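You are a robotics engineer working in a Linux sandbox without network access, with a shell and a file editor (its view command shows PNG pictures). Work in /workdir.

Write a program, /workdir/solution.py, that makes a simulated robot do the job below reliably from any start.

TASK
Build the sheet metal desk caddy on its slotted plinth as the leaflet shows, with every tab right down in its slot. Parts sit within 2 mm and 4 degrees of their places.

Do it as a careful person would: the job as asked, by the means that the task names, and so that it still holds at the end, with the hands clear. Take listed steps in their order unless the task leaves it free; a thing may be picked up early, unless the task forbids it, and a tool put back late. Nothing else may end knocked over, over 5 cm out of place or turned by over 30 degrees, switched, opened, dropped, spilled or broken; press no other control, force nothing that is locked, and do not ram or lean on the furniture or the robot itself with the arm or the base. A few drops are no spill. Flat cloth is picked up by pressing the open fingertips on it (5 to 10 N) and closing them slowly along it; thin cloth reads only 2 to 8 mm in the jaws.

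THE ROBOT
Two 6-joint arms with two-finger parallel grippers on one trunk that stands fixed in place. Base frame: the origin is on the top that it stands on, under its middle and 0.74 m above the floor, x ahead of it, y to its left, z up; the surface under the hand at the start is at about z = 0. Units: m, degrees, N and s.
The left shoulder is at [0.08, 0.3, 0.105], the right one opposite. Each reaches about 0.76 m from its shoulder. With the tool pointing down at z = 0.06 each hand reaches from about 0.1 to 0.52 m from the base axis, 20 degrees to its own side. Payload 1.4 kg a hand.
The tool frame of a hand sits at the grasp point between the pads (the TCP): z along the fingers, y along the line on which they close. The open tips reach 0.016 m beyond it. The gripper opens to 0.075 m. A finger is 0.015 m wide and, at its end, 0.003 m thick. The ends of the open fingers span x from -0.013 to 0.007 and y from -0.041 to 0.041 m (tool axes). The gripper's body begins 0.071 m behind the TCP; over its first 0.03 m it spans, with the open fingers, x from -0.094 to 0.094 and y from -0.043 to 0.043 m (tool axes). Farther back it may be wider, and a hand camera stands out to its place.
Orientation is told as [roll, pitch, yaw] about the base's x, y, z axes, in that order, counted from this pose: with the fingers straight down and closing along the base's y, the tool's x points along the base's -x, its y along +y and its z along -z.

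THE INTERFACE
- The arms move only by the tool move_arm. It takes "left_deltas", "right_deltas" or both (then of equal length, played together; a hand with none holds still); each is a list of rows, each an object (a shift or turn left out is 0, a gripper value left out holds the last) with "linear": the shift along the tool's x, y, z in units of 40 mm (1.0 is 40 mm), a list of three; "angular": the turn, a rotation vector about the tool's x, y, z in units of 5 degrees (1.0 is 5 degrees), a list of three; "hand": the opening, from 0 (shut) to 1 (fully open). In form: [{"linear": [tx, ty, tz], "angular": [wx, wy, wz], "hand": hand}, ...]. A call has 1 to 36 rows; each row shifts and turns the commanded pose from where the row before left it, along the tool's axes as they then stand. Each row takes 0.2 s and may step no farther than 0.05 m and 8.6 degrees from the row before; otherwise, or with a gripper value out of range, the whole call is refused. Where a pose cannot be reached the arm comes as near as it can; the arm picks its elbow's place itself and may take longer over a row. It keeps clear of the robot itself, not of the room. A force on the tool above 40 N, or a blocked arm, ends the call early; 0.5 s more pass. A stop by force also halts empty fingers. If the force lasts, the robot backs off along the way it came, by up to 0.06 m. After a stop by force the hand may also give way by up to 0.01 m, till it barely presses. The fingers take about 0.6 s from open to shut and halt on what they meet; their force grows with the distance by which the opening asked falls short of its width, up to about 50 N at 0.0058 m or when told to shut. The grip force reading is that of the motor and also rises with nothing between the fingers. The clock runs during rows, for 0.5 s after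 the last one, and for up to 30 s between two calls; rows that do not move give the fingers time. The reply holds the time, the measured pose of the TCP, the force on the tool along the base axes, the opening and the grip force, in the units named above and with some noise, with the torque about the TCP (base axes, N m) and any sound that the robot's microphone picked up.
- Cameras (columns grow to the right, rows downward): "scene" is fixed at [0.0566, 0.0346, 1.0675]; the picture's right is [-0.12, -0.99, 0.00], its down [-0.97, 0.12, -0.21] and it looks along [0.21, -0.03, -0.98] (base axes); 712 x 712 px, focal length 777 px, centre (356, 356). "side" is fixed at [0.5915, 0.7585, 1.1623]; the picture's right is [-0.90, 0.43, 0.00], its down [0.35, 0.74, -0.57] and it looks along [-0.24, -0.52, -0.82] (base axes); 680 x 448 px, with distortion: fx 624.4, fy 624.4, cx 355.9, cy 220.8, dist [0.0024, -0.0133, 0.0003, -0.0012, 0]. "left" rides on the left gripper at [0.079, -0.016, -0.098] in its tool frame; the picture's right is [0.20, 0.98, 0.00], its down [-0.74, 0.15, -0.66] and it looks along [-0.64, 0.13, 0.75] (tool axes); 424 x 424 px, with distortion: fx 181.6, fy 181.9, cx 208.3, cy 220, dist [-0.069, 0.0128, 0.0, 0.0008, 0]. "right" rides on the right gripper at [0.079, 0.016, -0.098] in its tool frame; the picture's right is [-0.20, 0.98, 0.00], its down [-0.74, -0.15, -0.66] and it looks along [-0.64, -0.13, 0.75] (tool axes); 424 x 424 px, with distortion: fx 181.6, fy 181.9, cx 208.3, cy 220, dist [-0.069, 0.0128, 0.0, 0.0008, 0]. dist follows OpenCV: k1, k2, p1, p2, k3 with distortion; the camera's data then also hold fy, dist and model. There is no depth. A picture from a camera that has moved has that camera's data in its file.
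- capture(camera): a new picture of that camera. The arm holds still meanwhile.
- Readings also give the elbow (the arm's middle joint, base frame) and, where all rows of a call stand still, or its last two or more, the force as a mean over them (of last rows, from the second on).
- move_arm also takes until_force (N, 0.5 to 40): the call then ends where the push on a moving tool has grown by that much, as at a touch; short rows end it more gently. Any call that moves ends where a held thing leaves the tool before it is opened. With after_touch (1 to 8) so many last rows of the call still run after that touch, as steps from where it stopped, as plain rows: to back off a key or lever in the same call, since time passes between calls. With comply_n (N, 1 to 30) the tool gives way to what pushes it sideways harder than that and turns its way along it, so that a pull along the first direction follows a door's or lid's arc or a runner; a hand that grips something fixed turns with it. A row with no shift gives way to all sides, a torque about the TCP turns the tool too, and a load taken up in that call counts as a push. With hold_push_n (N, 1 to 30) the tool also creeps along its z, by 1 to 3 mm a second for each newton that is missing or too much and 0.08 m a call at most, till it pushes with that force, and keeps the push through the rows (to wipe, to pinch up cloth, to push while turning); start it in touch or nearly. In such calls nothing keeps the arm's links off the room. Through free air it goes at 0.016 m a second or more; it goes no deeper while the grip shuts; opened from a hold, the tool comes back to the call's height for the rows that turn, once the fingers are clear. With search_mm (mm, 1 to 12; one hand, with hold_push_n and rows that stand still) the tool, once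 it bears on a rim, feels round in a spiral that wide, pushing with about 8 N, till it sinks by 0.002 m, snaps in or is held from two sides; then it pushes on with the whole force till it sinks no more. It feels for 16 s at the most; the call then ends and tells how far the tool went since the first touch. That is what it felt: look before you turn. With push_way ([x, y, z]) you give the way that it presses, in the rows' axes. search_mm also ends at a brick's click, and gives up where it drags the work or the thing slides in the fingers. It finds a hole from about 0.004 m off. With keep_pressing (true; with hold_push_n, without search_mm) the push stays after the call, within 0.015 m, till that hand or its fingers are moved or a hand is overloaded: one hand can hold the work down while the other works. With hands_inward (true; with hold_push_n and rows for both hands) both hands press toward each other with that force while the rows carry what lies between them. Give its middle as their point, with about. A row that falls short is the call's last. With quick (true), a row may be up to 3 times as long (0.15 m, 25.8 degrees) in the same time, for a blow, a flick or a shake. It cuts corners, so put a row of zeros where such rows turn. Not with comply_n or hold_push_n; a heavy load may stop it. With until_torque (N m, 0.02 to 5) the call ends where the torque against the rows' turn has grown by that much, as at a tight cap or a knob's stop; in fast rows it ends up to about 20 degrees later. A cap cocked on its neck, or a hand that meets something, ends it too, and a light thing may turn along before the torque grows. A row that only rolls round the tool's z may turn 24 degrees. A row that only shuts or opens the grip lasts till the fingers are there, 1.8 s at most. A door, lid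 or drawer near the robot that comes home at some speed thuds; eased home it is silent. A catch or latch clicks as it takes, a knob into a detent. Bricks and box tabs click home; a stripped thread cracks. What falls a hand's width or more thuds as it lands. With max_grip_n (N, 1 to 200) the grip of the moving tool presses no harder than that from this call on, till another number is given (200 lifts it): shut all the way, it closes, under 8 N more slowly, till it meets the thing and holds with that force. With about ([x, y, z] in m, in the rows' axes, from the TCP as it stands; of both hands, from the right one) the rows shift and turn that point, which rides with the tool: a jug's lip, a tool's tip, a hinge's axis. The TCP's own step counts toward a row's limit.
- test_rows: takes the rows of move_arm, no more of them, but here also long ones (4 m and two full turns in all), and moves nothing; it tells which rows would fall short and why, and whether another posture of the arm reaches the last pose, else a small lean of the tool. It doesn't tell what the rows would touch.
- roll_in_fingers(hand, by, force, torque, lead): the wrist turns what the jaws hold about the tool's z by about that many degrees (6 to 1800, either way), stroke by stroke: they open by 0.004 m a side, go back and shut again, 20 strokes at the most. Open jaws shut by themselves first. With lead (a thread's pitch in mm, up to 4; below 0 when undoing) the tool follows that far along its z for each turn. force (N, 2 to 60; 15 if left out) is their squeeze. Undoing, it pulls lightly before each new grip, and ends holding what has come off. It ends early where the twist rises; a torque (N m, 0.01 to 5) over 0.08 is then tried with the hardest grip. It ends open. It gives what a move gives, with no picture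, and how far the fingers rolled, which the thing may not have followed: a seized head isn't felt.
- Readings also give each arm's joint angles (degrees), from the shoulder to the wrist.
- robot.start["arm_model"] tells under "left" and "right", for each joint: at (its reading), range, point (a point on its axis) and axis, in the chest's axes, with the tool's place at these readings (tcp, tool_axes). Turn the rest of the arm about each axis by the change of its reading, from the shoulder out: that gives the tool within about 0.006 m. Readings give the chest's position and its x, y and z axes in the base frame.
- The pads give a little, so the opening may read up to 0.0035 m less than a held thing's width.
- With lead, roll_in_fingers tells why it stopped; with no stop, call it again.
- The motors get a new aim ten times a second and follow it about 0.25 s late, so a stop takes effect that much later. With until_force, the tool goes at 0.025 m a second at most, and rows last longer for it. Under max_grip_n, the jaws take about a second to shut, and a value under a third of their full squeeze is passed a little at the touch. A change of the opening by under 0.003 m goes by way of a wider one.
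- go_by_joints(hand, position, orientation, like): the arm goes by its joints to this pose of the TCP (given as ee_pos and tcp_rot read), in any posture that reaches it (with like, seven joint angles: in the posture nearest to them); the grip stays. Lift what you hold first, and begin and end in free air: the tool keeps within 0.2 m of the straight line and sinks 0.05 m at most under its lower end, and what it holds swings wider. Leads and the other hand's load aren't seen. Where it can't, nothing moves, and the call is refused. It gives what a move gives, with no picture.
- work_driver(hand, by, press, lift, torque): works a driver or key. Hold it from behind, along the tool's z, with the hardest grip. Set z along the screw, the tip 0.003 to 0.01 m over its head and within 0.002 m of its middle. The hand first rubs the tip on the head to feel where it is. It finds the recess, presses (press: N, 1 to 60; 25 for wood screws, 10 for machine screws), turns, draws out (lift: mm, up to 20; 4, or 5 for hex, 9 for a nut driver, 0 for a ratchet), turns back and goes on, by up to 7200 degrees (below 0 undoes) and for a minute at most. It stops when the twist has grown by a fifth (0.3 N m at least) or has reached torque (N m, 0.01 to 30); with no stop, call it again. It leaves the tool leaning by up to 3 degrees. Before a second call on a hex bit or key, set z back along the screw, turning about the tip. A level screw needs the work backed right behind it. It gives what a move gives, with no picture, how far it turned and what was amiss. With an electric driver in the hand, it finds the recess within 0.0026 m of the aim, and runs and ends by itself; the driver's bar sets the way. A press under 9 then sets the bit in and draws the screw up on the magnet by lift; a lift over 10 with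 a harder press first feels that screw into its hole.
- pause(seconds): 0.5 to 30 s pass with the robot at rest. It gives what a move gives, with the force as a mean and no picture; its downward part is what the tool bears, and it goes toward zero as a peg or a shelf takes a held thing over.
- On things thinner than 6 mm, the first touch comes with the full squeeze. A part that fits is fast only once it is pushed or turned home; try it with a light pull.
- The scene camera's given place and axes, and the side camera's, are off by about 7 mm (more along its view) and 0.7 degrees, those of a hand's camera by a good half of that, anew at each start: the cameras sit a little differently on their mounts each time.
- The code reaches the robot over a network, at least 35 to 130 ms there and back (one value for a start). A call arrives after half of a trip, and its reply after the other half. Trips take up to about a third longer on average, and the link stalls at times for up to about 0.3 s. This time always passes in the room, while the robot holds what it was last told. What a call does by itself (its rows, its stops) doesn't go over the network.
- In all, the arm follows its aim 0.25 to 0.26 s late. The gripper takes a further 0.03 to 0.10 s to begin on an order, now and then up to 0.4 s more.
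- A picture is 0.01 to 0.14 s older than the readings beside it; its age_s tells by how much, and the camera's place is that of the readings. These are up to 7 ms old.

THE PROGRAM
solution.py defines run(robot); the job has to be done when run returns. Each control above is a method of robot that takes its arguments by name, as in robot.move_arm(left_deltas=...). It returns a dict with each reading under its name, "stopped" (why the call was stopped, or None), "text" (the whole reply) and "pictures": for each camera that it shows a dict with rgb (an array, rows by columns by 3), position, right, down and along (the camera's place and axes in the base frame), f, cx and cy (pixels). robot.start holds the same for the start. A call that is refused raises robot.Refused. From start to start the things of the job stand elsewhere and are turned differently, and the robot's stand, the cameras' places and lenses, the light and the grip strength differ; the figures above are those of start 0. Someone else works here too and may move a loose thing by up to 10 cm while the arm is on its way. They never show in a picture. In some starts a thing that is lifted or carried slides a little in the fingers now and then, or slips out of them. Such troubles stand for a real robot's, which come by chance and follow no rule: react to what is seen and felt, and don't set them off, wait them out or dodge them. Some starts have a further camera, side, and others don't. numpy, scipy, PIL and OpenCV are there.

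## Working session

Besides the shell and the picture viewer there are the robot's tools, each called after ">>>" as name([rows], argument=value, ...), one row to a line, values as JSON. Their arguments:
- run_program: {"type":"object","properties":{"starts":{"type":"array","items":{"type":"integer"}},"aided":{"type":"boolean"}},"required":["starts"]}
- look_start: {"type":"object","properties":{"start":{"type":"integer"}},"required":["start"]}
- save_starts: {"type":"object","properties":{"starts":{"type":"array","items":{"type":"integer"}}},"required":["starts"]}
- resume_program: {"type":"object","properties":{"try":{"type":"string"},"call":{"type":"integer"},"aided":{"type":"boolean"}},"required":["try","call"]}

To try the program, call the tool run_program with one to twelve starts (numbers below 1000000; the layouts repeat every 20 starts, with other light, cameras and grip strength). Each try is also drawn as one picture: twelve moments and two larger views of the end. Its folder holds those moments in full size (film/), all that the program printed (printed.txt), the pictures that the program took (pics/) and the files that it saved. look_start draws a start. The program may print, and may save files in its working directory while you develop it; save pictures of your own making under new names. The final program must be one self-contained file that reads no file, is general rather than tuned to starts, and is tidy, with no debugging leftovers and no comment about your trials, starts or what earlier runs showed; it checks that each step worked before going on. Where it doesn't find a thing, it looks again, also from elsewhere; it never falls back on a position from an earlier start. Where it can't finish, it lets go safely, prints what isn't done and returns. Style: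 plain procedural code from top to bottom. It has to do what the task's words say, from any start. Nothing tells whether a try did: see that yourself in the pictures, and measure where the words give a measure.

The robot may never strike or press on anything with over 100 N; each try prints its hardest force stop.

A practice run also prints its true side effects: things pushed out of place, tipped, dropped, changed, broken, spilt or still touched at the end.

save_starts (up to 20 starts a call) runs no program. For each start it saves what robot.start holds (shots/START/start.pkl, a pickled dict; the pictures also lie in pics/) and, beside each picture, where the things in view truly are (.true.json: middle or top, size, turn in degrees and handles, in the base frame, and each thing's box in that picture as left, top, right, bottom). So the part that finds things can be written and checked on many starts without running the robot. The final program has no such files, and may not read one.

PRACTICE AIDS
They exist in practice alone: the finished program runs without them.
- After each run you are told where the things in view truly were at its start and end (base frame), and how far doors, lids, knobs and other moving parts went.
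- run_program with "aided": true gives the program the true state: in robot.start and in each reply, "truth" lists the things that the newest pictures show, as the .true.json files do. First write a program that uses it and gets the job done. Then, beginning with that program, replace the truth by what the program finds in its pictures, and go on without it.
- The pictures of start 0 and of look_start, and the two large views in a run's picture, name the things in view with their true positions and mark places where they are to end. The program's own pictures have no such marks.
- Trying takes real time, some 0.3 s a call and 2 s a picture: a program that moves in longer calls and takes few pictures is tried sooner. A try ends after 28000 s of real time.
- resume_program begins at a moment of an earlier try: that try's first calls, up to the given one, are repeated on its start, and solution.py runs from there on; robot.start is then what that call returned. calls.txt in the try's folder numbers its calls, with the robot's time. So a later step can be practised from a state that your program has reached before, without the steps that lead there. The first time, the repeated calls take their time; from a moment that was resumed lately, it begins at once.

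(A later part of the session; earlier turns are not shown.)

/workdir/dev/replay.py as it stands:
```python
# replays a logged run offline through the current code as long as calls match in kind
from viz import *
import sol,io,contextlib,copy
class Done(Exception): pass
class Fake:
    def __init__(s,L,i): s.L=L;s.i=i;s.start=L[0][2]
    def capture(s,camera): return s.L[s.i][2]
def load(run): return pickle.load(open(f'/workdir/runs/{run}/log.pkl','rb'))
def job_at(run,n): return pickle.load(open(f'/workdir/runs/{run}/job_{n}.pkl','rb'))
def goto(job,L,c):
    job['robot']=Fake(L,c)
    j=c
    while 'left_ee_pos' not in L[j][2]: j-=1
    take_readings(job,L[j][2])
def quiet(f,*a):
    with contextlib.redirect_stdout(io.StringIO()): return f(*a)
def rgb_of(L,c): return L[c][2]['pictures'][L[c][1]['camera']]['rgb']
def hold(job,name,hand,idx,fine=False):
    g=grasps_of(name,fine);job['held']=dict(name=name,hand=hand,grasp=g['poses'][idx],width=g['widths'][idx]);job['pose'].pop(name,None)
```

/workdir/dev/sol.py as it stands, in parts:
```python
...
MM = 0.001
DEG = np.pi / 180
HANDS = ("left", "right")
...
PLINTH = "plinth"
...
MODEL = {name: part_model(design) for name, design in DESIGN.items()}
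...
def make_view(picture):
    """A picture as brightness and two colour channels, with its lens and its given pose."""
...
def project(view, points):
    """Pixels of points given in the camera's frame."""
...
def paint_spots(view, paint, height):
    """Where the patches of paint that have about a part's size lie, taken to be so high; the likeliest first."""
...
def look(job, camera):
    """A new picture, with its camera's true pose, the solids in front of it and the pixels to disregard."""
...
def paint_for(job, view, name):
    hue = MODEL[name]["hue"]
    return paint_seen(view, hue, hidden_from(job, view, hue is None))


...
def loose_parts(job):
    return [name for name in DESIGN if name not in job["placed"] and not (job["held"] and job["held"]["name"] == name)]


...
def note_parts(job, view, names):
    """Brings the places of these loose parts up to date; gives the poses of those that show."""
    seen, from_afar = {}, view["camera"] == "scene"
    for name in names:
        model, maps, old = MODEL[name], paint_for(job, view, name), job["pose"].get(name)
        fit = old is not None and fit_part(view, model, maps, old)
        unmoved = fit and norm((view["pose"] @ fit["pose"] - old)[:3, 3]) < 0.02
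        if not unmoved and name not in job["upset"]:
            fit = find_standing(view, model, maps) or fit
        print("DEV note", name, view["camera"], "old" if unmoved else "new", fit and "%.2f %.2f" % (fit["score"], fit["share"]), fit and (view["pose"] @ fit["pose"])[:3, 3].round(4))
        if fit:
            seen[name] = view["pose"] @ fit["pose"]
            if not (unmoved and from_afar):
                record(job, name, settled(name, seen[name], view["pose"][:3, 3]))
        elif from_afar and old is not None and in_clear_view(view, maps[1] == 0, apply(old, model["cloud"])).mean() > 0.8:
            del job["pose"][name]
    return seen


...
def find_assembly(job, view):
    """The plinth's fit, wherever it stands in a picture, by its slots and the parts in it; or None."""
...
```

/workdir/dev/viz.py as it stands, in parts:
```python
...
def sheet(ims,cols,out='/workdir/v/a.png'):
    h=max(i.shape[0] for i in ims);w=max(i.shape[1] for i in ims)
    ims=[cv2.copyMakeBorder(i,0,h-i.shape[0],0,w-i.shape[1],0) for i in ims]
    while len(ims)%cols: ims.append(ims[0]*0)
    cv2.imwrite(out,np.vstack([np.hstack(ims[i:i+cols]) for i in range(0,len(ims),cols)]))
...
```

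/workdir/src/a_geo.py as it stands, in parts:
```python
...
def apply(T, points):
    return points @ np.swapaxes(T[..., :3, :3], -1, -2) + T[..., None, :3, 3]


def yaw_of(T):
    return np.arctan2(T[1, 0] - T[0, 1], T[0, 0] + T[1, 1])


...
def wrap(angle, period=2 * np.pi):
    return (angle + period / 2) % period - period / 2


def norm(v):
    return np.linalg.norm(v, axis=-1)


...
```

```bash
    return seen


def inspect(job, view, name, spot):
    """Looks from several sides at a patch of a part's paint, where it may stand or lie."""
    print("DEV inspect", name, spot.round(3))
    views = [view]
    for view in close_views(job, spot + block(-40, 40, -40, 40, -15, 30), 4):
        views.append(view)
        if note_parts(job, view, [name]):
            return
        pose = find_lying(views, MODEL[name], [paint_for(job, v, name) for v in views], spot) if len(views) > 2 else None
        if pose is not None:
            record(job, name, settled(name, pose, pose[:3, 3] + [0, 0, 1]))
            print("DEV lies", job["pose"][name][:3, 3].round(4), job["pose"][name][2, :3].round(2), apply(job["pose"][name], MODEL[name]["middle"]).round(4))
            break
    job["upset"].discard(name)


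def assembly_of(job):
    return [(MODEL[PLINTH], SAME)] + [(MODEL[name], inv(job["pose"][PLINTH]) @ job["pose"][name]) for name in job["placed"]]


def move_assembly(job, view, fit):
    """Puts the plinth, with the parts that are in it, where a fit has it."""
    plinth = settled(PLINTH, view["pose"] @ fit["pose"], view["pose"][:3, 3])
    for name in job["placed"]:
        job["pose"][name] = plinth @ inv(job["pose"][PLINTH]) @ job["pose"][name]
    job["pose"][PLINTH] = plinth


def find_assembly(job, view):
    """The plinth's fit, wherever it stands in a picture, by its slots and the parts in it; or None."""
    members, guesses = assembly_of(job), plinth_guesses(view)
    if job["placed"]:
        first = find_standing(view, members[1][0], paint_for(job, view, job["placed"][0]), PLINTH_TOP)
        guesses += [first["pose"] @ inv(members[1][1])] if first else []
    fits = [fit_body(view, members, guess, spread(10, 3), view["screens"], (2, 1.5, 1.2)) for guess in guesses]
    print("DEV assembly", [(fit["count"], round(fit["share"], 2)) for fit in fits])
    fits = [fit for fit in fits if fit["count"] >= 70 and fit["share"] > 0.6 * bool(job["placed"])
            and tilt_of(view["pose"] @ fit["pose"]) < 15 * DEG]
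    return max(fits, key=lambda fit: fit["count"], default=None)


def locate_plinth(job):
    """Searches for the plinth, and for the leaflet too while that is unknown."""
    for view in look_around(job):
        if job["leaflet"] is None:
            job["leaflet"] = find_leaflet(view, view["robot"])
        fit = find_assembly(job, view)
        if fit:
            job["upset"].discard(PLINTH)
            return move_assembly(job, view, fit)
    raise Stuck("the plinth is nowhere to be seen")


def locate_parts(job):
    """Looks where the loose parts are now, and searches for any whose place is unknown."""
    for name in job["upset"].intersection(loose_parts(job)):
        job["pose"].pop(name, None)
    tried = {name: [] for name in DESIGN}
    for view in look_around(job):
        note_parts(job, view, loose_parts(job) if view["camera"] == "scene" else missing_parts(job))
        for name in missing_parts(job):
            for spot in paint_spots(view, paint_for(job, view, name)[0], 0.025)[:2]:
                if name not in job["pose"] and all(norm(spot - old) > 0.04 for old in tried[name]):
                    tried[name].append(spot)
                    inspect(job, view, name, spot)
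        if not missing_parts(job):
            break


def take_stock(job):
    """Draws the arms back and brings the places of the things up to date."""
    park_both(job)
    job["floor"] = TALLEST
    try:
        if PLINTH in job["upset"]:
            locate_plinth(job)
        locate_parts(job)
        park_both(job)
    finally:
        job["floor"] = 0.0


def calibrate(job):
    """Finds how far the joints truly stand from their readings, from views of the plinth."""
    sightings = []
    for hand in HANDS:
        for view in close_views(job, apply(job["pose"][PLINTH], MODEL[PLINTH]["hull"][1::2] * 0.8), 7, [hand]):
            fit = find_assembly(job, view)
            print("DEV calib", hand, np.degrees(view["joints"]).round(), fit and fit["count"])
            if fit and fit["count"] > 100:
                sightings.append((hand, view["joints"], fit["pose"]))
            if sum(sighting[0] == hand for sighting in sightings) == 3:
                break
        park(job, hand)
    if not sightings:
        raise Stuck("the hand cameras don't see the plinth")

    def misses(v):
        plinth = shift(v[12], v[13], PLINTH_TOP) @ turn(2, v[14])
        rows = [v[:12] / np.tile([1.5, 0.6, 0.6, 2.5, 1.5, 3.5], 2) / DEG / 2]
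        for hand, q, seen in sightings:
            camera = tool_at(job[hand]["base"], q + v[:12].reshape(2, 6)[HANDS.index(hand)]) @ job[hand]["mount"]
            rows.append(untwist(inv(plinth) @ camera @ seen) / np.repeat([1.5 * MM, 0.4 * DEG], 3) / 2)
        return np.concatenate(rows)

    v = np.r_[np.zeros(12), job["pose"][PLINTH][:2, 3], yaw_of(job["pose"][PLINTH])]
    for loss in ("soft_l1", "cauchy"):
        v = least_squares(misses, v, loss=loss, x_scale=0.01).x
    print("DEV offsets", np.degrees(v[:12]).round(1), v[12:14].round(4), np.degrees(v[14]).round(1), "worst", np.abs(misses(v)[12:]).reshape(-1, 6).max(1).round(1))
    for hand, offsets in zip(HANDS, v[:12].reshape(2, 6)):
        job[hand]["offsets"] = offsets
    take_readings(job, job["reply"])
    job["pose"][PLINTH] = shift(v[12], v[13], PLINTH_TOP) @ turn(2, v[14])


def set_out(robot):
    """The job's state, as far as the start tells it; upset holds the things that may have been knocked about."""
    job = {"robot": robot, "pose": {}, "placed": [], "held": None, "failed": {name: [] for name in DESIGN},
           "upset": set(), "leaflet": None, "sides": (-0.5, 0.52), "floor": TALLEST, "scene fix": SAME}
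    for hand in HANDS:
        view = make_view(robot.start["pictures"][hand])
        nominal = inv(read_tool(robot.start, hand)) @ view["pose"]
        mount, share = find_mount(view, nominal, robot.start[hand + "_grip_width"])
        job[hand] = dict(base=SHOULDER[hand], offsets=np.zeros(6), lens=view, nominal=nominal,
                         mount=mount if share > 0.5 else nominal)
    take_readings(job, robot.start)
    return job


def survey(job):
    """Raises the arms, finds the leaflet and the plinth, and brings arms and cameras into one frame."""
    view = with_robot(job, make_view(job["robot"].start["pictures"]["scene"]), "scene")
    job["leaflet"] = find_leaflet(view, view["robot"])
    for hand in HANDS:
        play(job, hand, [leaned_out(job[hand], shift(-0.06, 0, 0.035) @ tool_of(job[hand]))])
        park(job, hand)
    locate_plinth(job)
    calibrate(job)
    view = look(job, "scene")
    fit = find_assembly(job, view)
    if fit:
        seen, plinth = view["pose"] @ fit["pose"], job["pose"][PLINTH]
        job["scene fix"] = shift(*plinth[:3, 3]) @ turn(2, yaw_of(plinth) - yaw_of(seen)) @ shift(*-seen[:3, 3])
        view = with_robot(job, dict(view, pose=job["scene fix"] @ view["pose"]), "scene")
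        leaflet = find_leaflet(view, view["robot"])
        job["leaflet"] = job["leaflet"] if leaflet is None else leaflet


EOF
cat > src/z_dev.py <<'EOF'


def dev(v):
    return np.round(np.r_[v[:3] / MM, v[3:] / DEG], 2)
EOF
python - <<'EOF'
import re
p='/workdir/src/d_find.py';s=open(p).read()
a=s.index('def find_plinth(view):');b=s.index('def paint_seen(')
s=s[:a]+s[b:]
open(p,'w').write(s)
p='/workdir/src/e_room.py';s=open(p).read()
s=s.replace('''    """Postures that lead from start to goal through free air, with a load kept low; or None."""
''','''    """Postures that lead from start to goal through free air, with a load kept low; or None."""
    if np.isnan(goal).any():
        return None
''')
open(p,'w').write(s)
p='/workdir/src/f_plan.py';s=open(p).read()
s=s.replace('def plan_part(job, name, aside=False):','def plan_part(job, name):').replace('''    With aside, the held part goes to the table in any case.
''','').replace('''    if aside:
        reach[:, :, last] = np.inf
''','')
open(p,'w').write(s)
EOF
cat > src/h_job.py <<'EOF'
# ---------------------------------------------------------------- handling a part

# The joints that a lift leaves still are turned this far and back, so their friction always ends on one side.
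SHAKE = np.array([0.6, 0, 0, 0, -0.9, 0.9]) * DEG


def failure(job, name, tool, reason):
    """The setback of a step that went wrong at this tool pose, which later tries will shun."""
    job["failed"][name].append(tool)
    if len(job["failed"][name]) > 1:
        job["upset"].add(name)
    return Setback(reason)


def best_fit(view, members, guess, known, screens, near, far):
    """The best fit from the guess and the near starts, and from the far ones until one matches well."""
    fits = [fit_body(view, members, guess, known, screens, (3, 2, 1.5, 1.2), start) for start in [guess, *near]]
    for start in far:
        if max(fit["share"] for fit in fits) > 0.8:
            break
        fits.append(fit_body(view, members, guess, known, screens, start=start))
    most = max(fit["count"] for fit in fits)
    return max(fits, key=lambda fit: fit["match"] * (fit["count"] > 0.6 * most))


def see_held(job, view, screens=NO_SOLIDS):
    """Measures how the held part sits in the fingers; gives its fit, or None where it isn't there.

    What an earlier, fuller view told is kept, unless the part has plainly slid since.
    """
    held = job["held"]
    members, screens = [(MODEL[held["name"]], SAME)], np.concatenate([view["screens"], screens])
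    to_camera, place = inv(job[held["hand"]]["mount"]), inv(held["grasp"])
    fit = best = held.get("best")
    if best:
        give = inv(moved_to(spread(0.1, 0.1), inv(to_camera) @ best["pose"]))
        fit = fit_body(view, members, best["pose"], inv(2 * inv(best["info"]) + give), screens, (2, 1.5, 1.2))
    if not best or fit["match"] < 0.9 * held["match"] or fit["share"] < 0.55:
        slides = sorted(itertools.product((0, -3, 3, -7, 7), (0, 3, -3, 7, -7, 13), (0, -8, 8, -18, 18)),
                        key=lambda slide: norm(np.array(slide)))
        starts = [to_camera @ shift(x * MM, 0, z * MM) @ turn(1, angle * DEG) @ place for x, z, angle in slides]
        pinched = moved_to(spread(np.array([4, 0.6, 4]), np.array([0.7, 4, 0.7])), place)
        fresh = best_fit(view, members, to_camera @ place, pinched, screens, starts[1:9], starts[9::2])
        print("DEV fresh %.2f %.2f %d" % (fresh["match"], fresh["share"], fresh["count"]), fit and "was %.2f" % fit["match"])
        if not best or (fresh["match"] > fit["match"] + 0.1 and fresh["count"] > 0.9 * fit["count"]):
            fit = held["best"] = fresh
    held["match"] = fit["match"]
    print("DEV held %.2f %.2f %d" % (fit["match"], fit["share"], fit["count"]), dev(untwist(inv(to_camera) @ fit["pose"] @ inv(place))))
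    if fit["share"] < 0.55 or fit["count"] < 20:
        return None
    held["grasp"] = inv(fit["pose"]) @ to_camera
    return fit


def see_assembly(job, view, screens):
    """Measures where the plinth stands; gives its fit, or None where it isn't near its last place."""
    plinth = job["pose"][PLINTH]
    guess = inv(view["pose"]) @ plinth
    starts = [guess @ shift(x * MM, y * MM) for x, y in itertools.product((0, -5, 5), repeat=2)]
    fit = best_fit(view, assembly_of(job), guess, resting(plinth, 4, 1.5, 2, 0.5),
                   np.concatenate([view["screens"], screens]), [], starts)
    print("DEV asm %.2f %.2f %d" % (fit["match"], fit["share"], fit["count"]), dev(untwist(inv(guess) @ fit["pose"])))
    return fit if fit["share"] >= 0.55 and fit["count"] >= 30 else None


def jaw_opening(job, hand, name, way, width):
    """The opening that keeps the fingers farthest from both the part and its neighbours along a way."""
    gaps, room = np.arange(LOOSE, SPARE + 0.1 * MM, 0.5 * MM), surroundings(job, hand, [name])
    free = [min(gap, clearance(job[hand], way, width + 2 * gap, room).min()) for gap in gaps]
    print("DEV gap", gaps[np.argmax(free)] / MM, max(free) / MM)
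    return width + 2 * gaps[np.argmax(free)]


def approach(job, name, plan):
    """Brings the open fingers before a part; gives its pose as their own camera sees it."""
    hand, grasp, width = plan["hand"], plan["grasp"], plan["width"]
    arm, planned, turns = job[hand], job["pose"][name], MODEL[name]["turns"]
    alike, way = turn(2, np.arange(turns) * 2 * np.pi / turns), way_out(arm, planned @ grasp)
    if not (park(job, other_hand(hand)) and travel(job, hand, way[-1], jaw_opening(job, hand, name, way, width))):
        raise failure(job, name, planned @ grasp, "the hand found no way to it")
    for _ in range(3):
        near = [other for other in loose_parts(job) if other in job["pose"] and norm((job["pose"][other] - planned)[:3, 3]) < 0.2]
        seen = note_parts(job, look(job, hand), near).get(name)
        if seen is None:
            park(job, hand)
            del job["pose"][name]
            raise failure(job, name, planned @ grasp, "it doesn't show where it was")
        symmetry = min(alike, key=lambda T: apart(seen @ T, planned))
        seen, known = seen @ symmetry, job["pose"][name] @ symmetry
        print("DEV pick", dev(untwist(inv(planned) @ seen)))
        if norm((known - planned)[:3, 3]) > 0.015 or apart(known, planned) > 0.06:
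            raise Setback("it doesn't stand as it did")
        way, check = (way_out(arm, pose @ grasp, 0.5 * DEG) for pose in (seen, known))
        if np.isnan([way, check]).any() or clearance(arm, check, width + 2 * LOOSE, surroundings(job, hand, [name])).min() < -MM:
            raise failure(job, name, planned @ grasp, "there is no room for the hand")
        if short_of(arm, way[-1]) < 7 * MM:
            break
        play(job, hand, way[-1:])
    return seen


def pick(job, name, plan):
    """Takes a part off the table."""
    hand, grasp, width = plan["hand"], plan["grasp"], plan["width"]
    arm, seen = job[hand], approach(job, name, plan)
    way = way_out(arm, seen @ grasp, 0.5 * DEG)
    stopped = play(job, hand, way[:2:-1]) or play(job, hand, way[2::-1], until_force=14)
    print("DEV down", dev(untwist(inv(seen @ grasp) @ tool_of(arm))))
    if short_of(arm, way[0]) > 3 * MM and not stopped:
        play(job, hand, way[:1], until_force=10)
        print("DEV down", dev(untwist(inv(seen @ grasp) @ tool_of(arm))))
    if short_of(arm, way[0]) < 7 * MM:
        set_jaws(job, hand, 0)
        if arm["opening"] > EMPTY and abs(arm["opening"] - width) < 5 * MM:
            # The jaws square the part up between them; it may be off only in their plane.
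            off = untwist(inv(seen @ grasp) @ tool_of(arm)) * [1, 0, 1, 0, 1, 0]
            job["held"] = dict(name=name, hand=hand, grasp=grasp @ twist(off), width=width)
            del job["pose"][name]
            rise(job, hand, LIFT + 4 * MM)
            print("DEV lifted", arm["opening"])
            if see_held(job, look(job, hand)):
                return
            bear_down(job, hand, LIFT + 4 * MM)
            job["held"], job["pose"][name] = None, seen
        set_jaws(job, hand, max(jaw_opening(job, hand, name, way, width), arm["opening"] + 2 * LOOSE))
    play(job, hand, way[1:])
    raise failure(job, name, seen @ grasp, "the fingers didn't get hold of it")


def sight(job):
    """The held part's pose in the frame of its nearest seat, from a new picture of both."""
    held = job["held"]
    name, arm = held["name"], job[held["hand"]]
    view = look(job, held["hand"])
    part = see_held(job, view, built_solids(job) @ view["pose"])
    if not part:
        raise failure(job, name, tool_of(arm), "it doesn't show in the fingers as it did")
    plinth = see_assembly(job, view, MODEL[name]["planes"] @ inv(part["pose"]))
    if not plinth:
        job["upset"].add(PLINTH)
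        raise failure(job, name, tool_of(arm), "the plinth doesn't show where it was")
    move_assembly(job, view, plinth)
    poses = inv(plinth["pose"] @ inv(job["pose"][PLINTH]) @ seats(job, name)) @ part["pose"]
    pose = poses[np.argmax(poses[:, 0, 0])]
    held["anchor"] = pose @ held["grasp"] @ inv(tool_of(arm))
    held["eye"] = unit((pose @ inv(part["pose"]))[:3, 3] - [0, 0, MODEL[name]["height"] / 3])
    print("DEV sight", dev(untwist(pose)), "tips", (tab_offsets(name, pose).mean(0) / MM).round(2), "F", arm["force"])
    return pose


def felt(job):
    """The held part's pose in the frame of its seat, by the readings since the last picture."""
    held = job["held"]
    return held["anchor"] @ tool_of(job[held["hand"]]) @ inv(held["grasp"])


def posture_for(job, pose):
    """The joint angles that bring the held part to a pose in the frame of its seat."""
    held, arm = job["held"], job[job["held"]["hand"]]
    q = joints_for(arm["base"], inv(held["anchor"]) @ pose @ held["grasp"])
    if np.isnan(q).any():
        raise failure(job, held["name"], tool_of(arm), "the arm doesn't reach its seat")
    return q


def tab_offsets(name, pose):
    """How far the tabs' tips are from their places, for a pose in the seat's frame."""
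    return apply(pose, MODEL[name]["tips"]) - MODEL[name]["tips"]


def is_seated(name, pose):
    """Whether a pose in the seat's frame is that of a part with every tab right down."""
    offsets = tab_offsets(name, pose)
    return np.abs(offsets[:, :2]).max() < 2.5 * MM and offsets[:, 2].max() < 2.5 * MM and tilt_of(pose) < 2.5 * DEG


def is_near(pose, mm, degrees):
    """Whether a pose in the seat's frame lies so near to straight over the slots."""
    return norm(pose[:2, 3]) < mm * MM and norm(untwist(pose)[3:]) < degrees * DEG


def check_grasp(job, planned):
    """Makes sure that the held part still sits in the fingers as it did when its way was planned."""
    slide = untwist(inv(planned) @ job["held"]["grasp"])
    if norm(slide[:3]) > 3 * MM or norm(slide[3:]) > 4 * DEG:
        raise Setback("it has slid in the fingers")


def bear_down(job, hand, drop, force=2.0):
    """Lowers a hand by drop, and on in short steps until it bears on something with about this force."""
    arm, stalls = job[hand], 0
    for step in [drop] + [3.5 * MM] * 12:
        before = tool_of(arm)[2, 3]
        if rise(job, hand, -step, pace=4 * MM):
            break
        stalls = stalls + 1 if before - tool_of(arm)[2, 3] < 1 * MM else 0
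        print("DEV   bear %.1f sank %.1f" % (step / MM, (before - tool_of(arm)[2, 3]) / MM), arm["force"])
        if arm["force"][2] > force + 7 or stalls > force / 2.5 + (arm["force"][2] < force):
            break


def ease_off(job, hand):
    """Takes a hand's weight off what it bears on, without lifting it."""
    arm = job[hand]
    level = tool_of(arm)[2, 3]
    for _ in range(6):
        if arm["force"][2] < 2 or tool_of(arm)[2, 3] > level + 0.4 * MM:
            break
        rise(job, hand, max(2.5, arm["force"][2] - 2) * MM)


def hover(job, planned):
    """Brings the held part from beside its seat to just over its slots."""
    hand, pose = job["held"]["hand"], sight(job)
    check_grasp(job, planned)
    if not is_near(pose, 25, 20):
        raise failure(job, job["held"]["name"], tool_of(job[hand]), "it isn't beside its seat")
    for tries in range(4):
        if play(job, hand, [posture_for(job, shift(z=TAB + (8 if tries == 0 else 5) * MM))], pace=5 * MM):
            break
        print("DEV hover", dev(untwist(felt(job))))
        if is_near(felt(job), 1.5, 1.5) and felt(job)[2, 3] < TAB + 9 * MM:
            break


def tap_in(job, planned):
    """Sets the held part down on its slots, correcting each miss by sight, until it sits in them."""
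    held = job["held"]
    name, hand, arm = held["name"], held["hand"], job[held["hand"]]
    # The pictures tell the slots' place only to a fraction of a millimetre; each miss rules out a little more.
    aims = np.array(list(itertools.product(np.arange(-2, 2.1, 0.2), repeat=2))) * MM
    odds = 1 / (1 + (norm(aims + 0.35 * MM * unit(held["eye"][:2])) / (0.8 * MM)) ** 2) ** 2
    window = np.exp(-(cdist(aims, aims) / (0.8 * MM)) ** 2)
    drop = felt(job)[2, 3] - TAB + 3 * MM
    for misses in range(12):
        bear_down(job, hand, drop)
        pose = sight(job)
        for force in (5, 8, 11):
            if not is_near(pose, 8, 6) or is_seated(name, pose) or tab_offsets(name, pose)[:, 2].mean() > TAB - 2.5 * MM:
                break
            play(job, hand, [posture_for(job, shift(z=pose[2, 3] - 2 * MM))])
            bear_down(job, hand, 2 * MM, force)
            pose = sight(job)
        if is_seated(name, pose):
            print("DEV seated after", misses, "misses")
            return
        check_grasp(job, planned)
        if not is_near(pose, 8, 6):
            break
        tips = tab_offsets(name, pose)
        # The tabs stand on the plinth, which settles what the picture leaves open along its line of sight.
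        height = (tips[:, 2].min() + tips[:, 2].mean()) / 2
        miss = (tips.mean(0) + np.clip(TAB - height, -1.5 * MM, 1.5 * MM) * 0.7 * held["eye"] / held["eye"][2])[:2]
        odds *= 1 - 0.7 * np.exp(-(np.abs(aims - miss).max(1) / (0.5 * MM)) ** 4)
        step = 0.7 * (aims[np.argmax(window @ odds)] - miss)
        tabs = shift(*(MODEL[name]["tips"] + tips).mean(0))
        lift = max(TAB - height, 0) + max(arm["force"][2], 0) / 0.8 * MM + 9 * MM
        q = posture_for(job, shift(*step, lift) @ tabs @ twist(np.r_[0, 0, 0, -0.6 * untwist(pose)[3:]]) @ inv(tabs) @ pose)
        print("DEV miss", (miss / MM).round(2), "step", (step / MM).round(2), "lift %.1f" % (lift / MM))
        play(job, hand, [q + SHAKE], pace=5 * MM)
        for _ in range(4):
            if felt(job)[2, 3] < max(pose[2, 3], TAB) + 2 * MM:
                rise(job, hand, 4 * MM)
        drop = felt(job)[2, 3] - max(pose[2, 3], TAB - 1 * MM) + 1 * MM
        print("DEV   up", dev(untwist(felt(job))))
        play(job, hand, [joints_for(arm["base"], shift(z=-5 * MM) @ tool_of(arm)) - SHAKE], pace=3 * MM)
    raise failure(job, name, tool_of(arm), "its tabs didn't find their slots")


def release(job):
    """Lets go of the held part where it stands, and draws the hand off it."""
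    held = job["held"]
    name, hand, arm = held["name"], held["hand"], job[held["hand"]]
    ease_off(job, hand)
    way = way_out(arm, tool_of(arm), -1 * DEG)
    way = np.vstack([arm["q"], way[1:][np.isfinite(way[1:, 0])]])
    job["held"], job["pose"][name] = None, tool_of(arm) @ inv(held["grasp"])
    set_jaws(job, hand, jaw_opening(job, hand, name, way, held["width"]))
    play(job, hand, way)


def shows_seated(job, view, name):
    """Whether a picture shows a built part in its slots; along the line of sight it tells less than across it."""
    model, rest = MODEL[name], dict(job, placed=[other for other in job["placed"] if other != name])
    plinth = see_assembly(rest, view, model["planes"] @ inv(job["pose"][name]) @ view["pose"])
    if not plinth:
        return False
    to_camera = plinth["pose"] @ inv(job["pose"][PLINTH])
    seat, screens = to_camera @ job["pose"][name], np.concatenate([view["screens"], built_solids(rest) @ inv(to_camera)])
    part = best_fit(view, [(model, SAME)], seat, spread(3, 2), screens, [seat @ shift(z=z) for z in (TAB / 2, TAB)], [])
    wanted, found = apply(np.array([seat, part["pose"]]), model["middle"])[:, 0]
    across, along = norm(np.cross(found - wanted, unit(wanted))), (found - wanted) @ unit(wanted)
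    angle = norm(untwist(inv(seat) @ part["pose"])[3:])
    print("DEV check", name, "%.2f %d across %.1f along %.1f angle %.1f" % (part["share"], part["count"], across / MM, along / MM, angle / DEG), dev(untwist(inv(seat) @ part["pose"])))
    return part["share"] > 0.55 and part["count"] >= 20 and across < 2 * MM and abs(along) < 6 * MM and angle < 4 * DEG


def check_seats(job, names, view):
    """Makes sure that built parts sit in their slots, from more sides if need be; any that don't count as loose."""
    doubtful = [name for name in names if not shows_seated(job, view, name)]
    while doubtful:
        name = doubtful[0]
        for view in close_views(job, apply(job["pose"][name], MODEL[name]["hull"][1::2] * [1.2, 1.2, 1]), 4):
            doubtful = [other for other in doubtful if not shows_seated(job, view, other)]
            if name not in doubtful:
                break
        else:
            print(f"The {name} doesn't show in its slots.")
            doubtful.remove(name)
            job["placed"].remove(name)
            job["upset"] |= {name, PLINTH}


def seat_part(job, seat):
    """Carries the held part to its seat and leaves it there."""
    held = job["held"]
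    name, hand, arm, planned = held["name"], held["hand"], job[held["hand"]], held["grasp"]
    if not travel(job, hand, leaned_out(arm, staging(job, name, seat) @ planned, 0.5 * DEG)):
        raise failure(job, name, seat @ planned, "the hand found no way to its seat")
    try:
        hover(job, planned)
        tap_in(job, planned)
    except Setback:
        if job["held"]:
            rise(job, hand, max(0, seat[2, 3] + LIFT + 8 * MM - (tool_of(arm) @ inv(held["grasp"]))[2, 3]))
        raise
    release(job)
    job["pose"][name] = min(seats(job, name), key=lambda pose: apart(pose, seat))
    job["placed"].append(name)
    check_seats(job, [name], look(job, hand))


def put_down(job, spot):
    """Stands or lays the held part on the table."""
    held = job["held"]
    name, hand, arm = held["name"], held["hand"], job[held["hand"]]
    if not travel(job, hand, leaned_out(arm, shift(z=LIFT) @ spot @ held["grasp"], 0.5 * DEG)):
        raise failure(job, name, spot @ held["grasp"], "the hand found no way to a free place")
    if not see_held(job, look(job, hand)) or not stands(spot):
        job["upset"].add(name)
    for height in (8 * MM, 4 * MM):
        play(job, hand, [leaned_out(arm, shift(z=height) @ spot @ held["grasp"], -1 * DEG)], pace=6 * MM)
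    bear_down(job, hand, 6 * MM)
    release(job)


# ---------------------------------------------------------------- the job

def next_step(job, name):
    plan = plan_part(job, name)
    if not plan:
        raise Stuck(f"no grasp takes the {name} to its seat")
    print("DEV plan", name, plan["hand"], plan["width"], dev(untwist(plan["grasp"] @ FINGERS_DOWN)), plan["seat"], plan["pose"][:3, 3].round(3), "%.1f" % plan["cost"], "t", job["reply"]["clock"])
    return plan


def build_in(job, name):
    """Takes one part from wherever it is to its seat."""
    for _ in range(20):
        try:
            if not job["held"] or PLINTH in job["upset"]:
                take_stock(job)
            if not job["held"]:
                if name not in job["pose"]:
                    raise Stuck(f"the {name} is nowhere to be seen")
                pick(job, name, next_step(job, name))
            plan = next_step(job, name)
            (seat_part if plan["seat"] else put_down)(job, plan["pose"])
        except Setback as reason:
            print(f"The {name}: {reason}.")
        if name in job["placed"]:
            return
    raise Stuck(f"the {name} won't go into its seat")


def build(job):
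    """Builds the parts in, in the leaflet's order, and looks the whole over."""
    for _ in range(3):
        for name in loose_parts(job):
            build_in(job, name)
        park_both(job)
        for view in close_views(job, apply(job["pose"][PLINTH], block(-100, 100, -50, 50, 90, 90)), 1):
            check_seats(job, job["placed"], view)
        if not loose_parts(job):
            return
    raise Stuck("the parts don't stay in their slots")


def let_go(job):
    """Sets the held part down on a free place, or else on whatever lies under it."""
    held = job["held"]
    name, hand, arm = held["name"], held["hand"], job[held["hand"]]
    room, (spots, costs) = surroundings(job, hand), free_spots(job, name, MODEL[name]["rests"])
    for spot in spots[np.argsort(costs + 4 * apart(spots @ held["grasp"], tool_of(arm)))]:
        if np.isfinite(access(job, hand, name, room, spot, held["grasp"][None], held["width"], False, 1 * DEG)[0]):
            with contextlib.suppress(Setback):
                put_down(job, spot)
            break
    if job["held"]:
        with contextlib.suppress(Setback):
            rise(job, hand, -apply(tool_of(arm) @ inv(held["grasp"]), MODEL[name]["hull"])[:, 2].min(), until_force=10)
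            release(job)


def run(robot):
    job = set_out(robot)
    try:
        survey(job)
        build(job)
        print("The caddy is built.")
    except (Stuck, robot.Refused) as reason:
        print(f"Stopped: {reason}. Not built in:", ", ".join(name for name in DESIGN if name not in job["placed"]))
        if job["held"]:
            let_go(job)
    park_both(job)
EOF
sed -i 's/^import functools$/import contextlib\nimport functools/' src/a_geo.py
python dev/build.py; cd dev; python -c "import sol"; python -m pyflakes sol.py 2>&1 | head; cat seefit.py; cat sum.py
```

```text
python3.13: No module named pyflakes
# usage: seefit.py run jobcall call... : replays sight() on logged pictures
from viz import *
import sol,io,contextlib
def load(run):
    return pickle.load(open(f'/workdir/runs/{run}/log.pkl','rb'))
def crop(run,calls,S=2,cols=3,box=None):
    L=load(run);ims=[]
    for c in calls:
        n,k,o=L[c];p=o['pictures'][k['camera']];im=p['rgb'][...,::-1]
        if box: im=im[box[1]:box[3],box[0]:box[2]]
        im=cv2.resize((255*(im/255)**.75).astype(np.uint8),None,fx=S,fy=S,interpolation=cv2.INTER_CUBIC);cv2.putText(im,str(c),(5,20),0,.7,(0,0,255),2);ims.append(im)
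    sheet(ims,cols)
if __name__=='__main__':
    crop(sys.argv[1],[int(x) for x in sys.argv[4:]],float(sys.argv[2]),int(sys.argv[3]))
import json,pickle,glob
for s in range(20):
    T={}
    for f in glob.glob(f'shots/{s}/pics/*.true.json'):
        for t in json.load(open(f))['things']: T[t['name']]=t
    d=pickle.load(open(f'shots/{s}/start.pkl','rb'))
    print('---',s,[k for k in ('scene','side','left','right') if k in d.get('pictures',d)], d['pictures']['scene']['position'], d['pictures']['scene']['f'], d['pictures']['scene']['rgb'].shape, d['pictures']['left']['rgb'].shape,d['pictures']['left']['f'],d['left_ee_pos'],d['arm_model']['left']['point'][0], d['chest position'])
    for n,t in T.items(): print('  ',n.ljust(20),t['centre'],t['size'],t['yaw'],t['tilt'])
```

```bash
cd /workdir/dev; export OMP_NUM_THREADS=1 OPENBLAS_NUM_THREADS=1; for r in 017_start0 018_start5 018_start8 018_start10; do echo $r; grep -n "BUILD\|DEV check\|DEV confirm tall pen" ../runs/$r/dev.txt | cut -d: -f2- | head -9 | cut -c1-110; done
```

```text
017_start0
018_start5
018_start8
018_start10grep: ../runs/017_start0/dev.txt: No such file or directory
grep: ../runs/018_start5/dev.txt: No such file or directory
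grep: ../runs/018_start8/dev.txt: No such file or directory
grep: ../runs/018_start10/dev.txt: No such file or directory
```

```bash
cd /workdir/dev; ls ../runs/018_start5 | head -40; for r in 017_start0 018_start5 018_start8 018_start10; do echo $r; grep  "BUILD\|DEV check" ../runs/$r/printed.txt | head -6 | cut -c1-110; done
```

```text
calls.txt
film
film.png
job_121.pkl
job_155.pkl
job_183.pkl
job_20.pkl
job_207.pkl
job_50.pkl
job_93.pkl
log.pkl
pics
printed.txt
solution.py
017_start0
[20] ==== BUILD tall letter pocket cpu 5
[52] DEV check [ 0.36  0.01 -0.99 -0.1   0.2  -0.13] [ 0.32  0.   -0.99]
[52] ==== BUILD note pocket cpu 10
[86] DEV check [ 0.3   0.54 -0.09  0.13 -0.14  0.24] [ 0.33  0.56 -0.1 ]
[86] ==== BUILD tall pen tube cpu 14
[133] DEV check [ 0.21 -0.04  0.01 -0.38 -0.22 -0.42] [ 0.24 -0.09  0.01]
018_start5
[20] ==== BUILD tall letter pocket cpu 5
[50] DEV check [ 0.08 -0.92 -0.01 -0.33  0.27 -0.27] [ 0.04 -0.97  0.  ]
[50] ==== BUILD note pocket cpu 10
[93] DEV check [-0.16 -0.64 -0.12 -0.61  0.13  0.2 ] [-0.17 -0.72 -0.1 ]
[93] ==== BUILD tall pen tube cpu 17
[121] DEV check [-0.04 -0.04  1.04 -0.74  0.16 -0.25] [-0.06 -0.15  1.04]
018_start8
[20] ==== BUILD tall letter pocket cpu 5
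[40] DEV check [ 0.21  0.81 -1.1   0.11 -0.16  0.05] [ 0.23  0.82 -1.11]
[40] ==== BUILD note pocket cpu 10
[66] DEV check [ 0.2   0.27 -0.07  0.29  0.06 -0.21] [ 0.19  0.31 -0.08]
[66] ==== BUILD tall pen tube cpu 15
[127] DEV check [ 0.21  0.47  0.9  -0.18  0.07  0.66] [0.2  0.44 0.9 ]
018_start10
[20] ==== BUILD tall letter pocket cpu 5
[46] DEV check [ 2.26 -0.36 -0.99 -0.12 -0.54  0.14] [ 2.34 -0.38 -0.99]
[46] ==== BUILD note pocket cpu 10
[81] DEV check [-0.36  0.15 -0.15  0.31 -0.02  0.19] [-0.35  0.19 -0.16]
[81] ==== BUILD tall pen tube cpu 18
[135] DEV check [ 0.98 -1.76 -1.4  -0.45 -0.01  1.53] [ 0.98 -1.82 -1.4 ]
```

```bash
cd /workdir/dev; export OMP_NUM_THREADS=1 OPENBLAS_NUM_THREADS=1; cat > t31.py <<'EOF'
# offline: scene views at each BUILD: find from scratch, confirm, find_assembly; check pictures
from replay import *
import glob,re,time,os
def jobs(run): return sorted(int(re.findall(r'job_(\d+)',f)[0]) for f in glob.glob(f'/workdir/runs/{run}/job_*.pkl'))
def fix(job,L):
    job.setdefault('floor',0.0);job['upset']=set()
    for h in HANDS: job[h].setdefault('lens',make_view(L[0][2]['pictures'][h]))
    return job
def cap(f,*a):
    o=io.StringIO()
    with contextlib.redirect_stdout(o): r=f(*a)
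    return r,o.getvalue()
if __name__=='__main__':
  for run in sys.argv[1:]:
    run=run.replace('s','_start');L=load(run);J=jobs(run)
    for n in J:
        job=fix(job_at(run,n),L)
        c=next(i for i in range(n+1,len(L)) if L[i][0]=='capture' and L[i][1]['camera']=='scene')
        goto(job,L,c);view=look(job,'scene');old=dict(job['pose']);txt=''
        t0=time.time();names=loose_parts(job)
        s1,o1=cap(note_parts,job,view,[m for m in names if m in old]);t1=time.time()
        txt+=' lost:'+','.join(m[:6] for m in names if m in old and m not in job['pose'])+' unconf:'+','.join(m[:6] for m in names if m in old and m not in s1)
        job['pose']={k:v for k,v in old.items() if k not in names}
        s2,o2=cap(note_parts,job,view,names);t2=time.time()
        txt+=' notfound:'+','.join(m[:6] for m in names if m not in s2)
        txt+=' d:'+' '.join('%.0f/%.0f'%(norm((job['pose'][m]-old[m])[:3,3])/MM,abs(wrap(yaw_of(job['pose'][m])-yaw_of(old[m]),2*np.pi/MODEL[m]['turns']))/DEG) for m in names if m in s2 and m in old)
        sc=[x.split()[-5:-3] for x in o2.splitlines() if x.startswith('DEV note')]
        sc=re.findall(r'new (\d\.\d\d) (\d\.\d\d)',o2)
        txt+=' min %s %s'%(min([a for a,b in sc],default=''),min([b for a,b in sc],default=''))
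        f,o=cap(find_assembly,job,view)
        txt+=' asm '+('None' if not f else '%d %.2f d%.0f'%(f['count'],f['share'],norm((view['pose']@f['pose']-old[PLINTH])[:2,3])/MM))
        print(run,n,txt,'t %.1f %.1f %.1f'%(t1-t0,t2-t1,time.time()-t2),flush=True)
EOF
(python t31.py 017s0 017s1 017s2 017s3 018s4 018s5 > /tmp/a.txt 2>&1 &) ; python t31.py 018s6 018s7 018s8 018s9 018s10 018s11 > /tmp/b.txt 2>&1; sleep 15; cat /tmp/a.txt /tmp/b.txt
```

```text
017_start0 20  lost: unconf: notfound: d: min 0.93 0.95 asm 228 1.00 d0 t 0.0 1.3 0.4
017_start0 52  lost: unconf: notfound: d:0/0 0/0 8/0 0/0 0/0 0/0 min 0.98 0.96 asm 586 0.90 d3 t 0.6 1.0 1.0
017_start0 86  lost: unconf: notfound: d:0/0 0/0 0/0 0/0 14/0 min 0.98 0.98 asm 910 0.91 d3 t 0.6 0.9 1.0
017_start0 133  lost: unconf: notfound: d:0/0 13/1 0/0 15/0 min 0.98 0.98 asm 1086 0.92 d1 t 0.5 0.6 2.0
017_start0 163  lost: unconf: notfound: d:0/0 4/0 0/0 min 0.98 0.98 asm 1207 0.92 d1 t 0.5 0.5 2.6
017_start0 186  lost: unconf: notfound: d:0/0 18/1 min 0.98 0.99 asm None t 0.2 0.3 2.4
017_start0 220  lost: unconf: notfound: d:0/0 min 0.98 1.00 asm None t 0.1 0.1 2.4
017_start1 20  lost: unconf: notfound: d: min 0.94 0.97 asm 228 1.00 d0 t 0.0 1.9 0.2
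017_start1 48  lost: unconf: notfound: d:0/0 0/0 0/0 6/0 0/1 0/0 min 0.95 0.96 asm 536 0.89 d2 t 0.7 1.9 0.6
017_start1 87  lost: unconf: notfound: d:0/0 0/0 1/1 0/0 0/0 min 0.95 0.95 asm 763 0.88 d3 t 0.6 0.7 0.7
017_start1 139  lost: unconf: notfound: d:0/0 1/1 0/0 5/0 min 0.95 0.96 asm 981 0.91 d1 t 0.5 0.6 1.7
017_start2 20  lost: unconf: notfound: d: min 0.98 0.95 asm 228 1.00 d0 t 0.0 1.3 0.3
017_start2 53  lost: unconf: notfound: d:0/0 0/0 1/0 0/0 9/0 0/0 min 0.98 0.96 asm 538 0.89 d4 t 0.6 0.9 0.9
017_start2 74  lost: unconf: notfound: d:2/1 0/0 0/0 0/0 0/0 min 0.98 0.93 asm 773 0.89 d2 t 0.5 0.7 1.1
017_start2 104  lost: unconf: notfound: d:0/0 0/0 0/0 0/0 min 0.98 0.94 asm 969 0.90 d2 t 0.4 0.5 1.8
017_start2 135  lost: unconf: notfound: d:0/0 4/0 0/0 min 0.98 0.98 asm 1132 0.91 d5 t 0.3 0.4 2.3
017_start2 167  lost: unconf: notfound: d:0/0 0/0 min 0.98 0.98 asm 1245 0.90 d3 t 0.2 0.3 2.4
017_start2 196  lost: unconf: notfound: d:0/0 min 0.99 0.98 asm 1398 0.88 d1 t 0.1 0.1 2.7
017_start3 20  lost: unconf: notfound: d: min 0.89 0.96 asm 228 1.00 d0 t 0.0 1.1 0.4
017_start3 68  lost: unconf: notfound: d:3/0 0/0 0/0 0/0 0/0 0/0 min 0.89 0.91 asm 608 0.92 d4 t 0.7 1.1 0.9
017_start3 93  lost: unconf: notfound: d:5/3 0/0 0/0 0/0 0/0 min 0.91 0.97 asm 875 0.89 d2 t 0.6 0.7 1.8
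017_start3 129  lost: unconf: notfound: d:0/0 0/0 0/0 6/0 min 0.96 0.98 asm 1092 0.90 d1 t 0.4 0.6 2.0
017_start3 171  lost: unconf: notfound: d:0/0 4/0 0/0 min 0.97 0.87 asm 1278 0.91 d4 t 0.3 0.5 2.8
017_start3 216  lost: unconf: notfound: d:0/0 6/0 min 0.97 0.95 asm None t 0.2 0.3 2.7
017_start3 251  lost: unconf: notfound: d:30/162 min 0.97 0.99 asm None t 0.1 0.1 2.9
018_start4 20  lost: unconf: notfound:short  d: min 0.95 0.99 asm 228 1.00 d0 t 0.0 1.5 0.4
018_start4 49  lost: unconf:short  notfound:short  d:0/0 0/0 0/0 0/0 0/0 min 0.96 0.99 asm 579 0.95 d2 t 0.7 1.0 0.8
018_start4 92  lost: unconf:short  notfound:short  d:0/0 0/0 0/0 0/0 min 0.96 0.99 asm 865 0.97 d2 t 0.7 0.8 1.1
018_start4 168  lost: unconf:short  notfound:short  d:0/0 0/0 0/0 min 0.96 0.99 asm 1045 0.97 d3 t 0.6 0.5 2.0
018_start4 202  lost: unconf:short  notfound:short  d:0/0 3/1 min 0.95 1.00 asm 1142 0.96 d5 t 0.4 0.6 2.5
018_start4 236  lost: unconf: notfound: d:0/0 3/1 min 0.96 1.00 asm None t 0.2 0.3 2.1
018_start4 264  lost: unconf: notfound: d:3/1 min 0.95 1.00 asm None t 0.1 0.1 2.5
018_start5 20  lost: unconf: notfound:note p d: min 0.94 0.98 asm 228 1.00 d0 t 0.0 1.0 0.3
018_start5 50  lost: unconf:note p notfound:note p d:0/0 1/2 0/0 4/0 0/0 min 0.94 0.98 asm 565 0.99 d3 t 0.9 0.9 0.6
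018_start5 93  lost: unconf: notfound: d:5/0 1/2 8/1 4/0 0/0 min 0.95 0.98 asm 742 0.86 d1 t 0.4 0.6 0.7
018_start5 121  lost: unconf: notfound: d:1/2 8/1 4/0 6/1 min 0.95 0.98 asm 934 0.89 d2 t 0.3 0.5 1.5
018_start6 20  lost: unconf: notfound: d: min 0.97 0.90 asm 228 1.00 d0 t 0.0 1.2 0.3
018_start6 46  lost: unconf: notfound: d:0/0 0/3 7/1 0/0 0/0 0/0 min 0.97 0.95 asm 643 0.98 d4 t 0.6 0.8 0.6
018_start6 99  lost: unconf: notfound: d:0/3 7/1 0/0 0/0 4/1 min 0.97 0.95 asm 920 0.92 d2 t 0.6 0.8 1.0
018_start6 219  lost: unconf: notfound: d:7/1 0/0 0/0 4/1 min 0.97 0.95 asm 1104 0.94 d3 t 0.5 0.7 1.3
018_start6 252  lost: unconf: notfound: d:0/0 0/0 4/1 min 0.97 0.96 asm 1237 0.94 d4 t 0.5 0.6 2.8
018_start6 282  lost: unconf: notfound: d:0/0 4/1 min 0.97 0.95 asm 1353 0.94 d3 t 0.2 0.3 2.5
018_start6 306  lost: unconf: notfound: d:4/1 min 0.97 0.96 asm 1530 0.92 d3 t 0.1 0.1 2.6
018_start7 20  lost: unconf: notfound: d: min 0.98 0.98 asm 228 1.00 d0 t 0.0 1.2 0.3
018_start7 63  lost: unconf: notfound: d:0/0 0/0 8/0 0/0 8/0 0/0 min 0.98 0.98 asm 523 0.92 d3 t 0.7 1.0 0.6
018_start7 103  lost: unconf: notfound: d:0/0 8/0 3/0 8/0 0/0 min 0.98 0.98 asm 768 0.90 d2 t 0.5 0.7 0.7
018_start7 358  lost: unconf: notfound: d:8/0 2/1 8/0 0/0 min 0.98 0.98 asm 951 0.92 d3 t 0.4 0.9 1.8
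018_start7 383  lost: unconf: notfound: d:2/1 8/0 0/0 min 0.98 0.98 asm 1075 0.92 d4 t 0.3 0.5 2.1
018_start7 587  lost: unconf: notfound: d:8/0 0/0 min 0.98 0.99 asm 1174 0.91 d4 t 0.2 0.3 2.2
018_start8 20  lost: unconf: notfound: d: min 0.95 0.95 asm 224 0.98 d0 t 0.0 1.3 0.2
018_start8 40  lost: unconf: notfound: d:0/0 0/0 0/0 0/0 0/0 0/0 min 0.95 0.93 asm 550 0.92 d3 t 0.6 0.8 0.3
018_start8 66  lost: unconf: notfound: d:0/0 1/0 0/1 0/0 0/0 min 0.95 0.93 asm 785 0.87 d3 t 0.5 0.6 0.3
018_start8 127  lost: unconf: notfound: d:0/0 0/1 0/0 0/0 min 0.95 0.94 asm 1044 0.93 d2 t 0.4 0.6 1.1
018_start8 162  lost: unconf: notfound: d:0/0 0/0 0/0 min 0.96 0.96 asm 1190 0.92 d2 t 0.3 0.5 1.4
018_start8 198  lost: unconf: notfound: d:0/0 2/1 min 0.96 0.94 asm None t 0.2 0.2 1.8
018_start8 231  lost: unconf: notfound: d:2/1 min 0.96 1.00 asm None t 0.1 0.1 2.0
018_start9 20  lost: unconf: notfound: d: min 0.97 1.00 asm 228 1.00 d0 t 0.0 1.3 0.3
018_start10 20  lost: unconf: notfound: d: min 0.94 0.95 asm 228 1.00 d0 t 0.0 1.4 0.2
018_start10 46  lost: unconf: notfound: d:0/0 0/0 3/3 0/0 2/0 0/0 min 0.98 0.94 asm 506 0.89 d3 t 0.7 1.2 0.8
018_start10 81  lost: unconf: notfound: d:0/0 4/3 3/1 2/0 4/0 min 0.98 0.95 asm 753 0.89 d3 t 0.6 0.8 0.8
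018_start10 135  lost: unconf: notfound: d:4/3 3/1 2/0 5/0 min 0.99 0.97 asm 926 0.91 d1 t 0.4 0.7 1.3
018_start10 158  lost: unconf: notfound: d:3/1 2/0 5/1 min 0.98 0.97 asm 1069 0.91 d1 t 0.3 0.5 2.4
018_start10 443  lost: unconf: notfound: d:2/0 5/1 min 0.98 0.98 asm 1186 0.89 d2 t 0.2 0.3 2.6
018_start10 466  lost: unconf: notfound: d:5/0 min 0.98 1.00 asm 1358 0.88 d6 t 0.1 0.1 2.8
018_start11 20  lost: unconf: notfound: d: min 0.97 0.93 asm 228 1.00 d0 t 0.0 1.8 0.4
018_start11 43  lost: unconf: notfound: d:0/0 0/0 0/0 0/0 1/0 0/0 min 0.98 0.93 asm 504 0.88 d6 t 0.8 1.3 0.8
018_start11 84  lost: unconf: notfound: d:0/0 0/0 0/0 0/0 0/0 min 0.98 0.94 asm 751 0.87 d2 t 0.6 0.7 1.0
018_start11 111  lost: unconf: notfound: d:0/0 4/0 0/0 0/0 min 0.98 0.91 asm 938 0.89 d2 t 0.4 0.6 1.7
018_start11 144  lost: unconf: notfound: d:4/0 9/0 0/0 min 0.98 0.92 asm 1088 0.90 d4 t 0.3 0.5 2.8
```

```bash
cd /workdir/dev; export OMP_NUM_THREADS=1 OPENBLAS_NUM_THREADS=1; cat > t32.py <<'EOF'
from t31 import *
ims=[]
for run,n in (('017_start0',186),('017_start3',216),('018_start4',236),('018_start8',198)):
    L=load(run);job=fix(job_at(run,n),L)
    c=next(i for i in range(n+1,len(L)) if L[i][0]=='capture' and L[i][1]['camera']=='scene')
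    goto(job,L,c);view=look(job,'scene')
    f=find_assembly(job,view)
    first=job['placed'][0];maps=paint_for(job,view,first);print(paint_spots(view,maps[0],.06),job['pose'][first][:3,3])
    p=project(view,apply(inv(view['pose']),job['pose'][PLINTH][None,:3,3]))[0].astype(int);sl=np.s_[p[1]-100:p[1]+100,p[0]-100:p[0]+100]
    ims.append(cv2.resize(np.vstack([rgb_of(L,c)[sl][...,::-1],(np.dstack([maps[0],maps[0],maps[1]*.5])[sl]*255).astype(np.uint8)]),None,fx=2,fy=2,interpolation=cv2.INTER_CUBIC))
sheet(ims,4)
EOF
python t32.py
```

```text
DEV   fit (86, 41, 85) 0.85 0.89
DEV assembly [(438, np.float64(0.35)), (449, np.float64(0.39)), (442, np.float64(0.32)), (529, np.float64(0.44)), (636, np.float64(0.46))]
[array([0.217, 0.076, 0.06 ])] [0.204 0.069 0.018]
DEV   fit (86, 41, 85) 0.84 0.88
DEV assembly [(744, np.float64(0.49)), (597, np.float64(0.39)), (553, np.float64(0.42)), (565, np.float64(0.43)), (462, np.float64(0.36))]
[array([ 0.256, -0.099,  0.06 ])] [ 0.263 -0.125  0.018]
DEV   fit (86, 41, 85) 0.95 0.58
DEV assembly [(485, np.float64(0.37)), (448, np.float64(0.4)), (437, np.float64(0.41)), (491, np.float64(0.36)), (478, np.float64(0.37))]
[array([0.374, 0.022, 0.06 ])] [0.351 0.016 0.018]
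DEV assembly [(515, np.float64(0.41)), (531, np.float64(0.37)), (698, np.float64(0.49)), (649, np.float64(0.49)), (609, np.float64(0.42))]
[] [ 0.396 -0.051  0.018]
```

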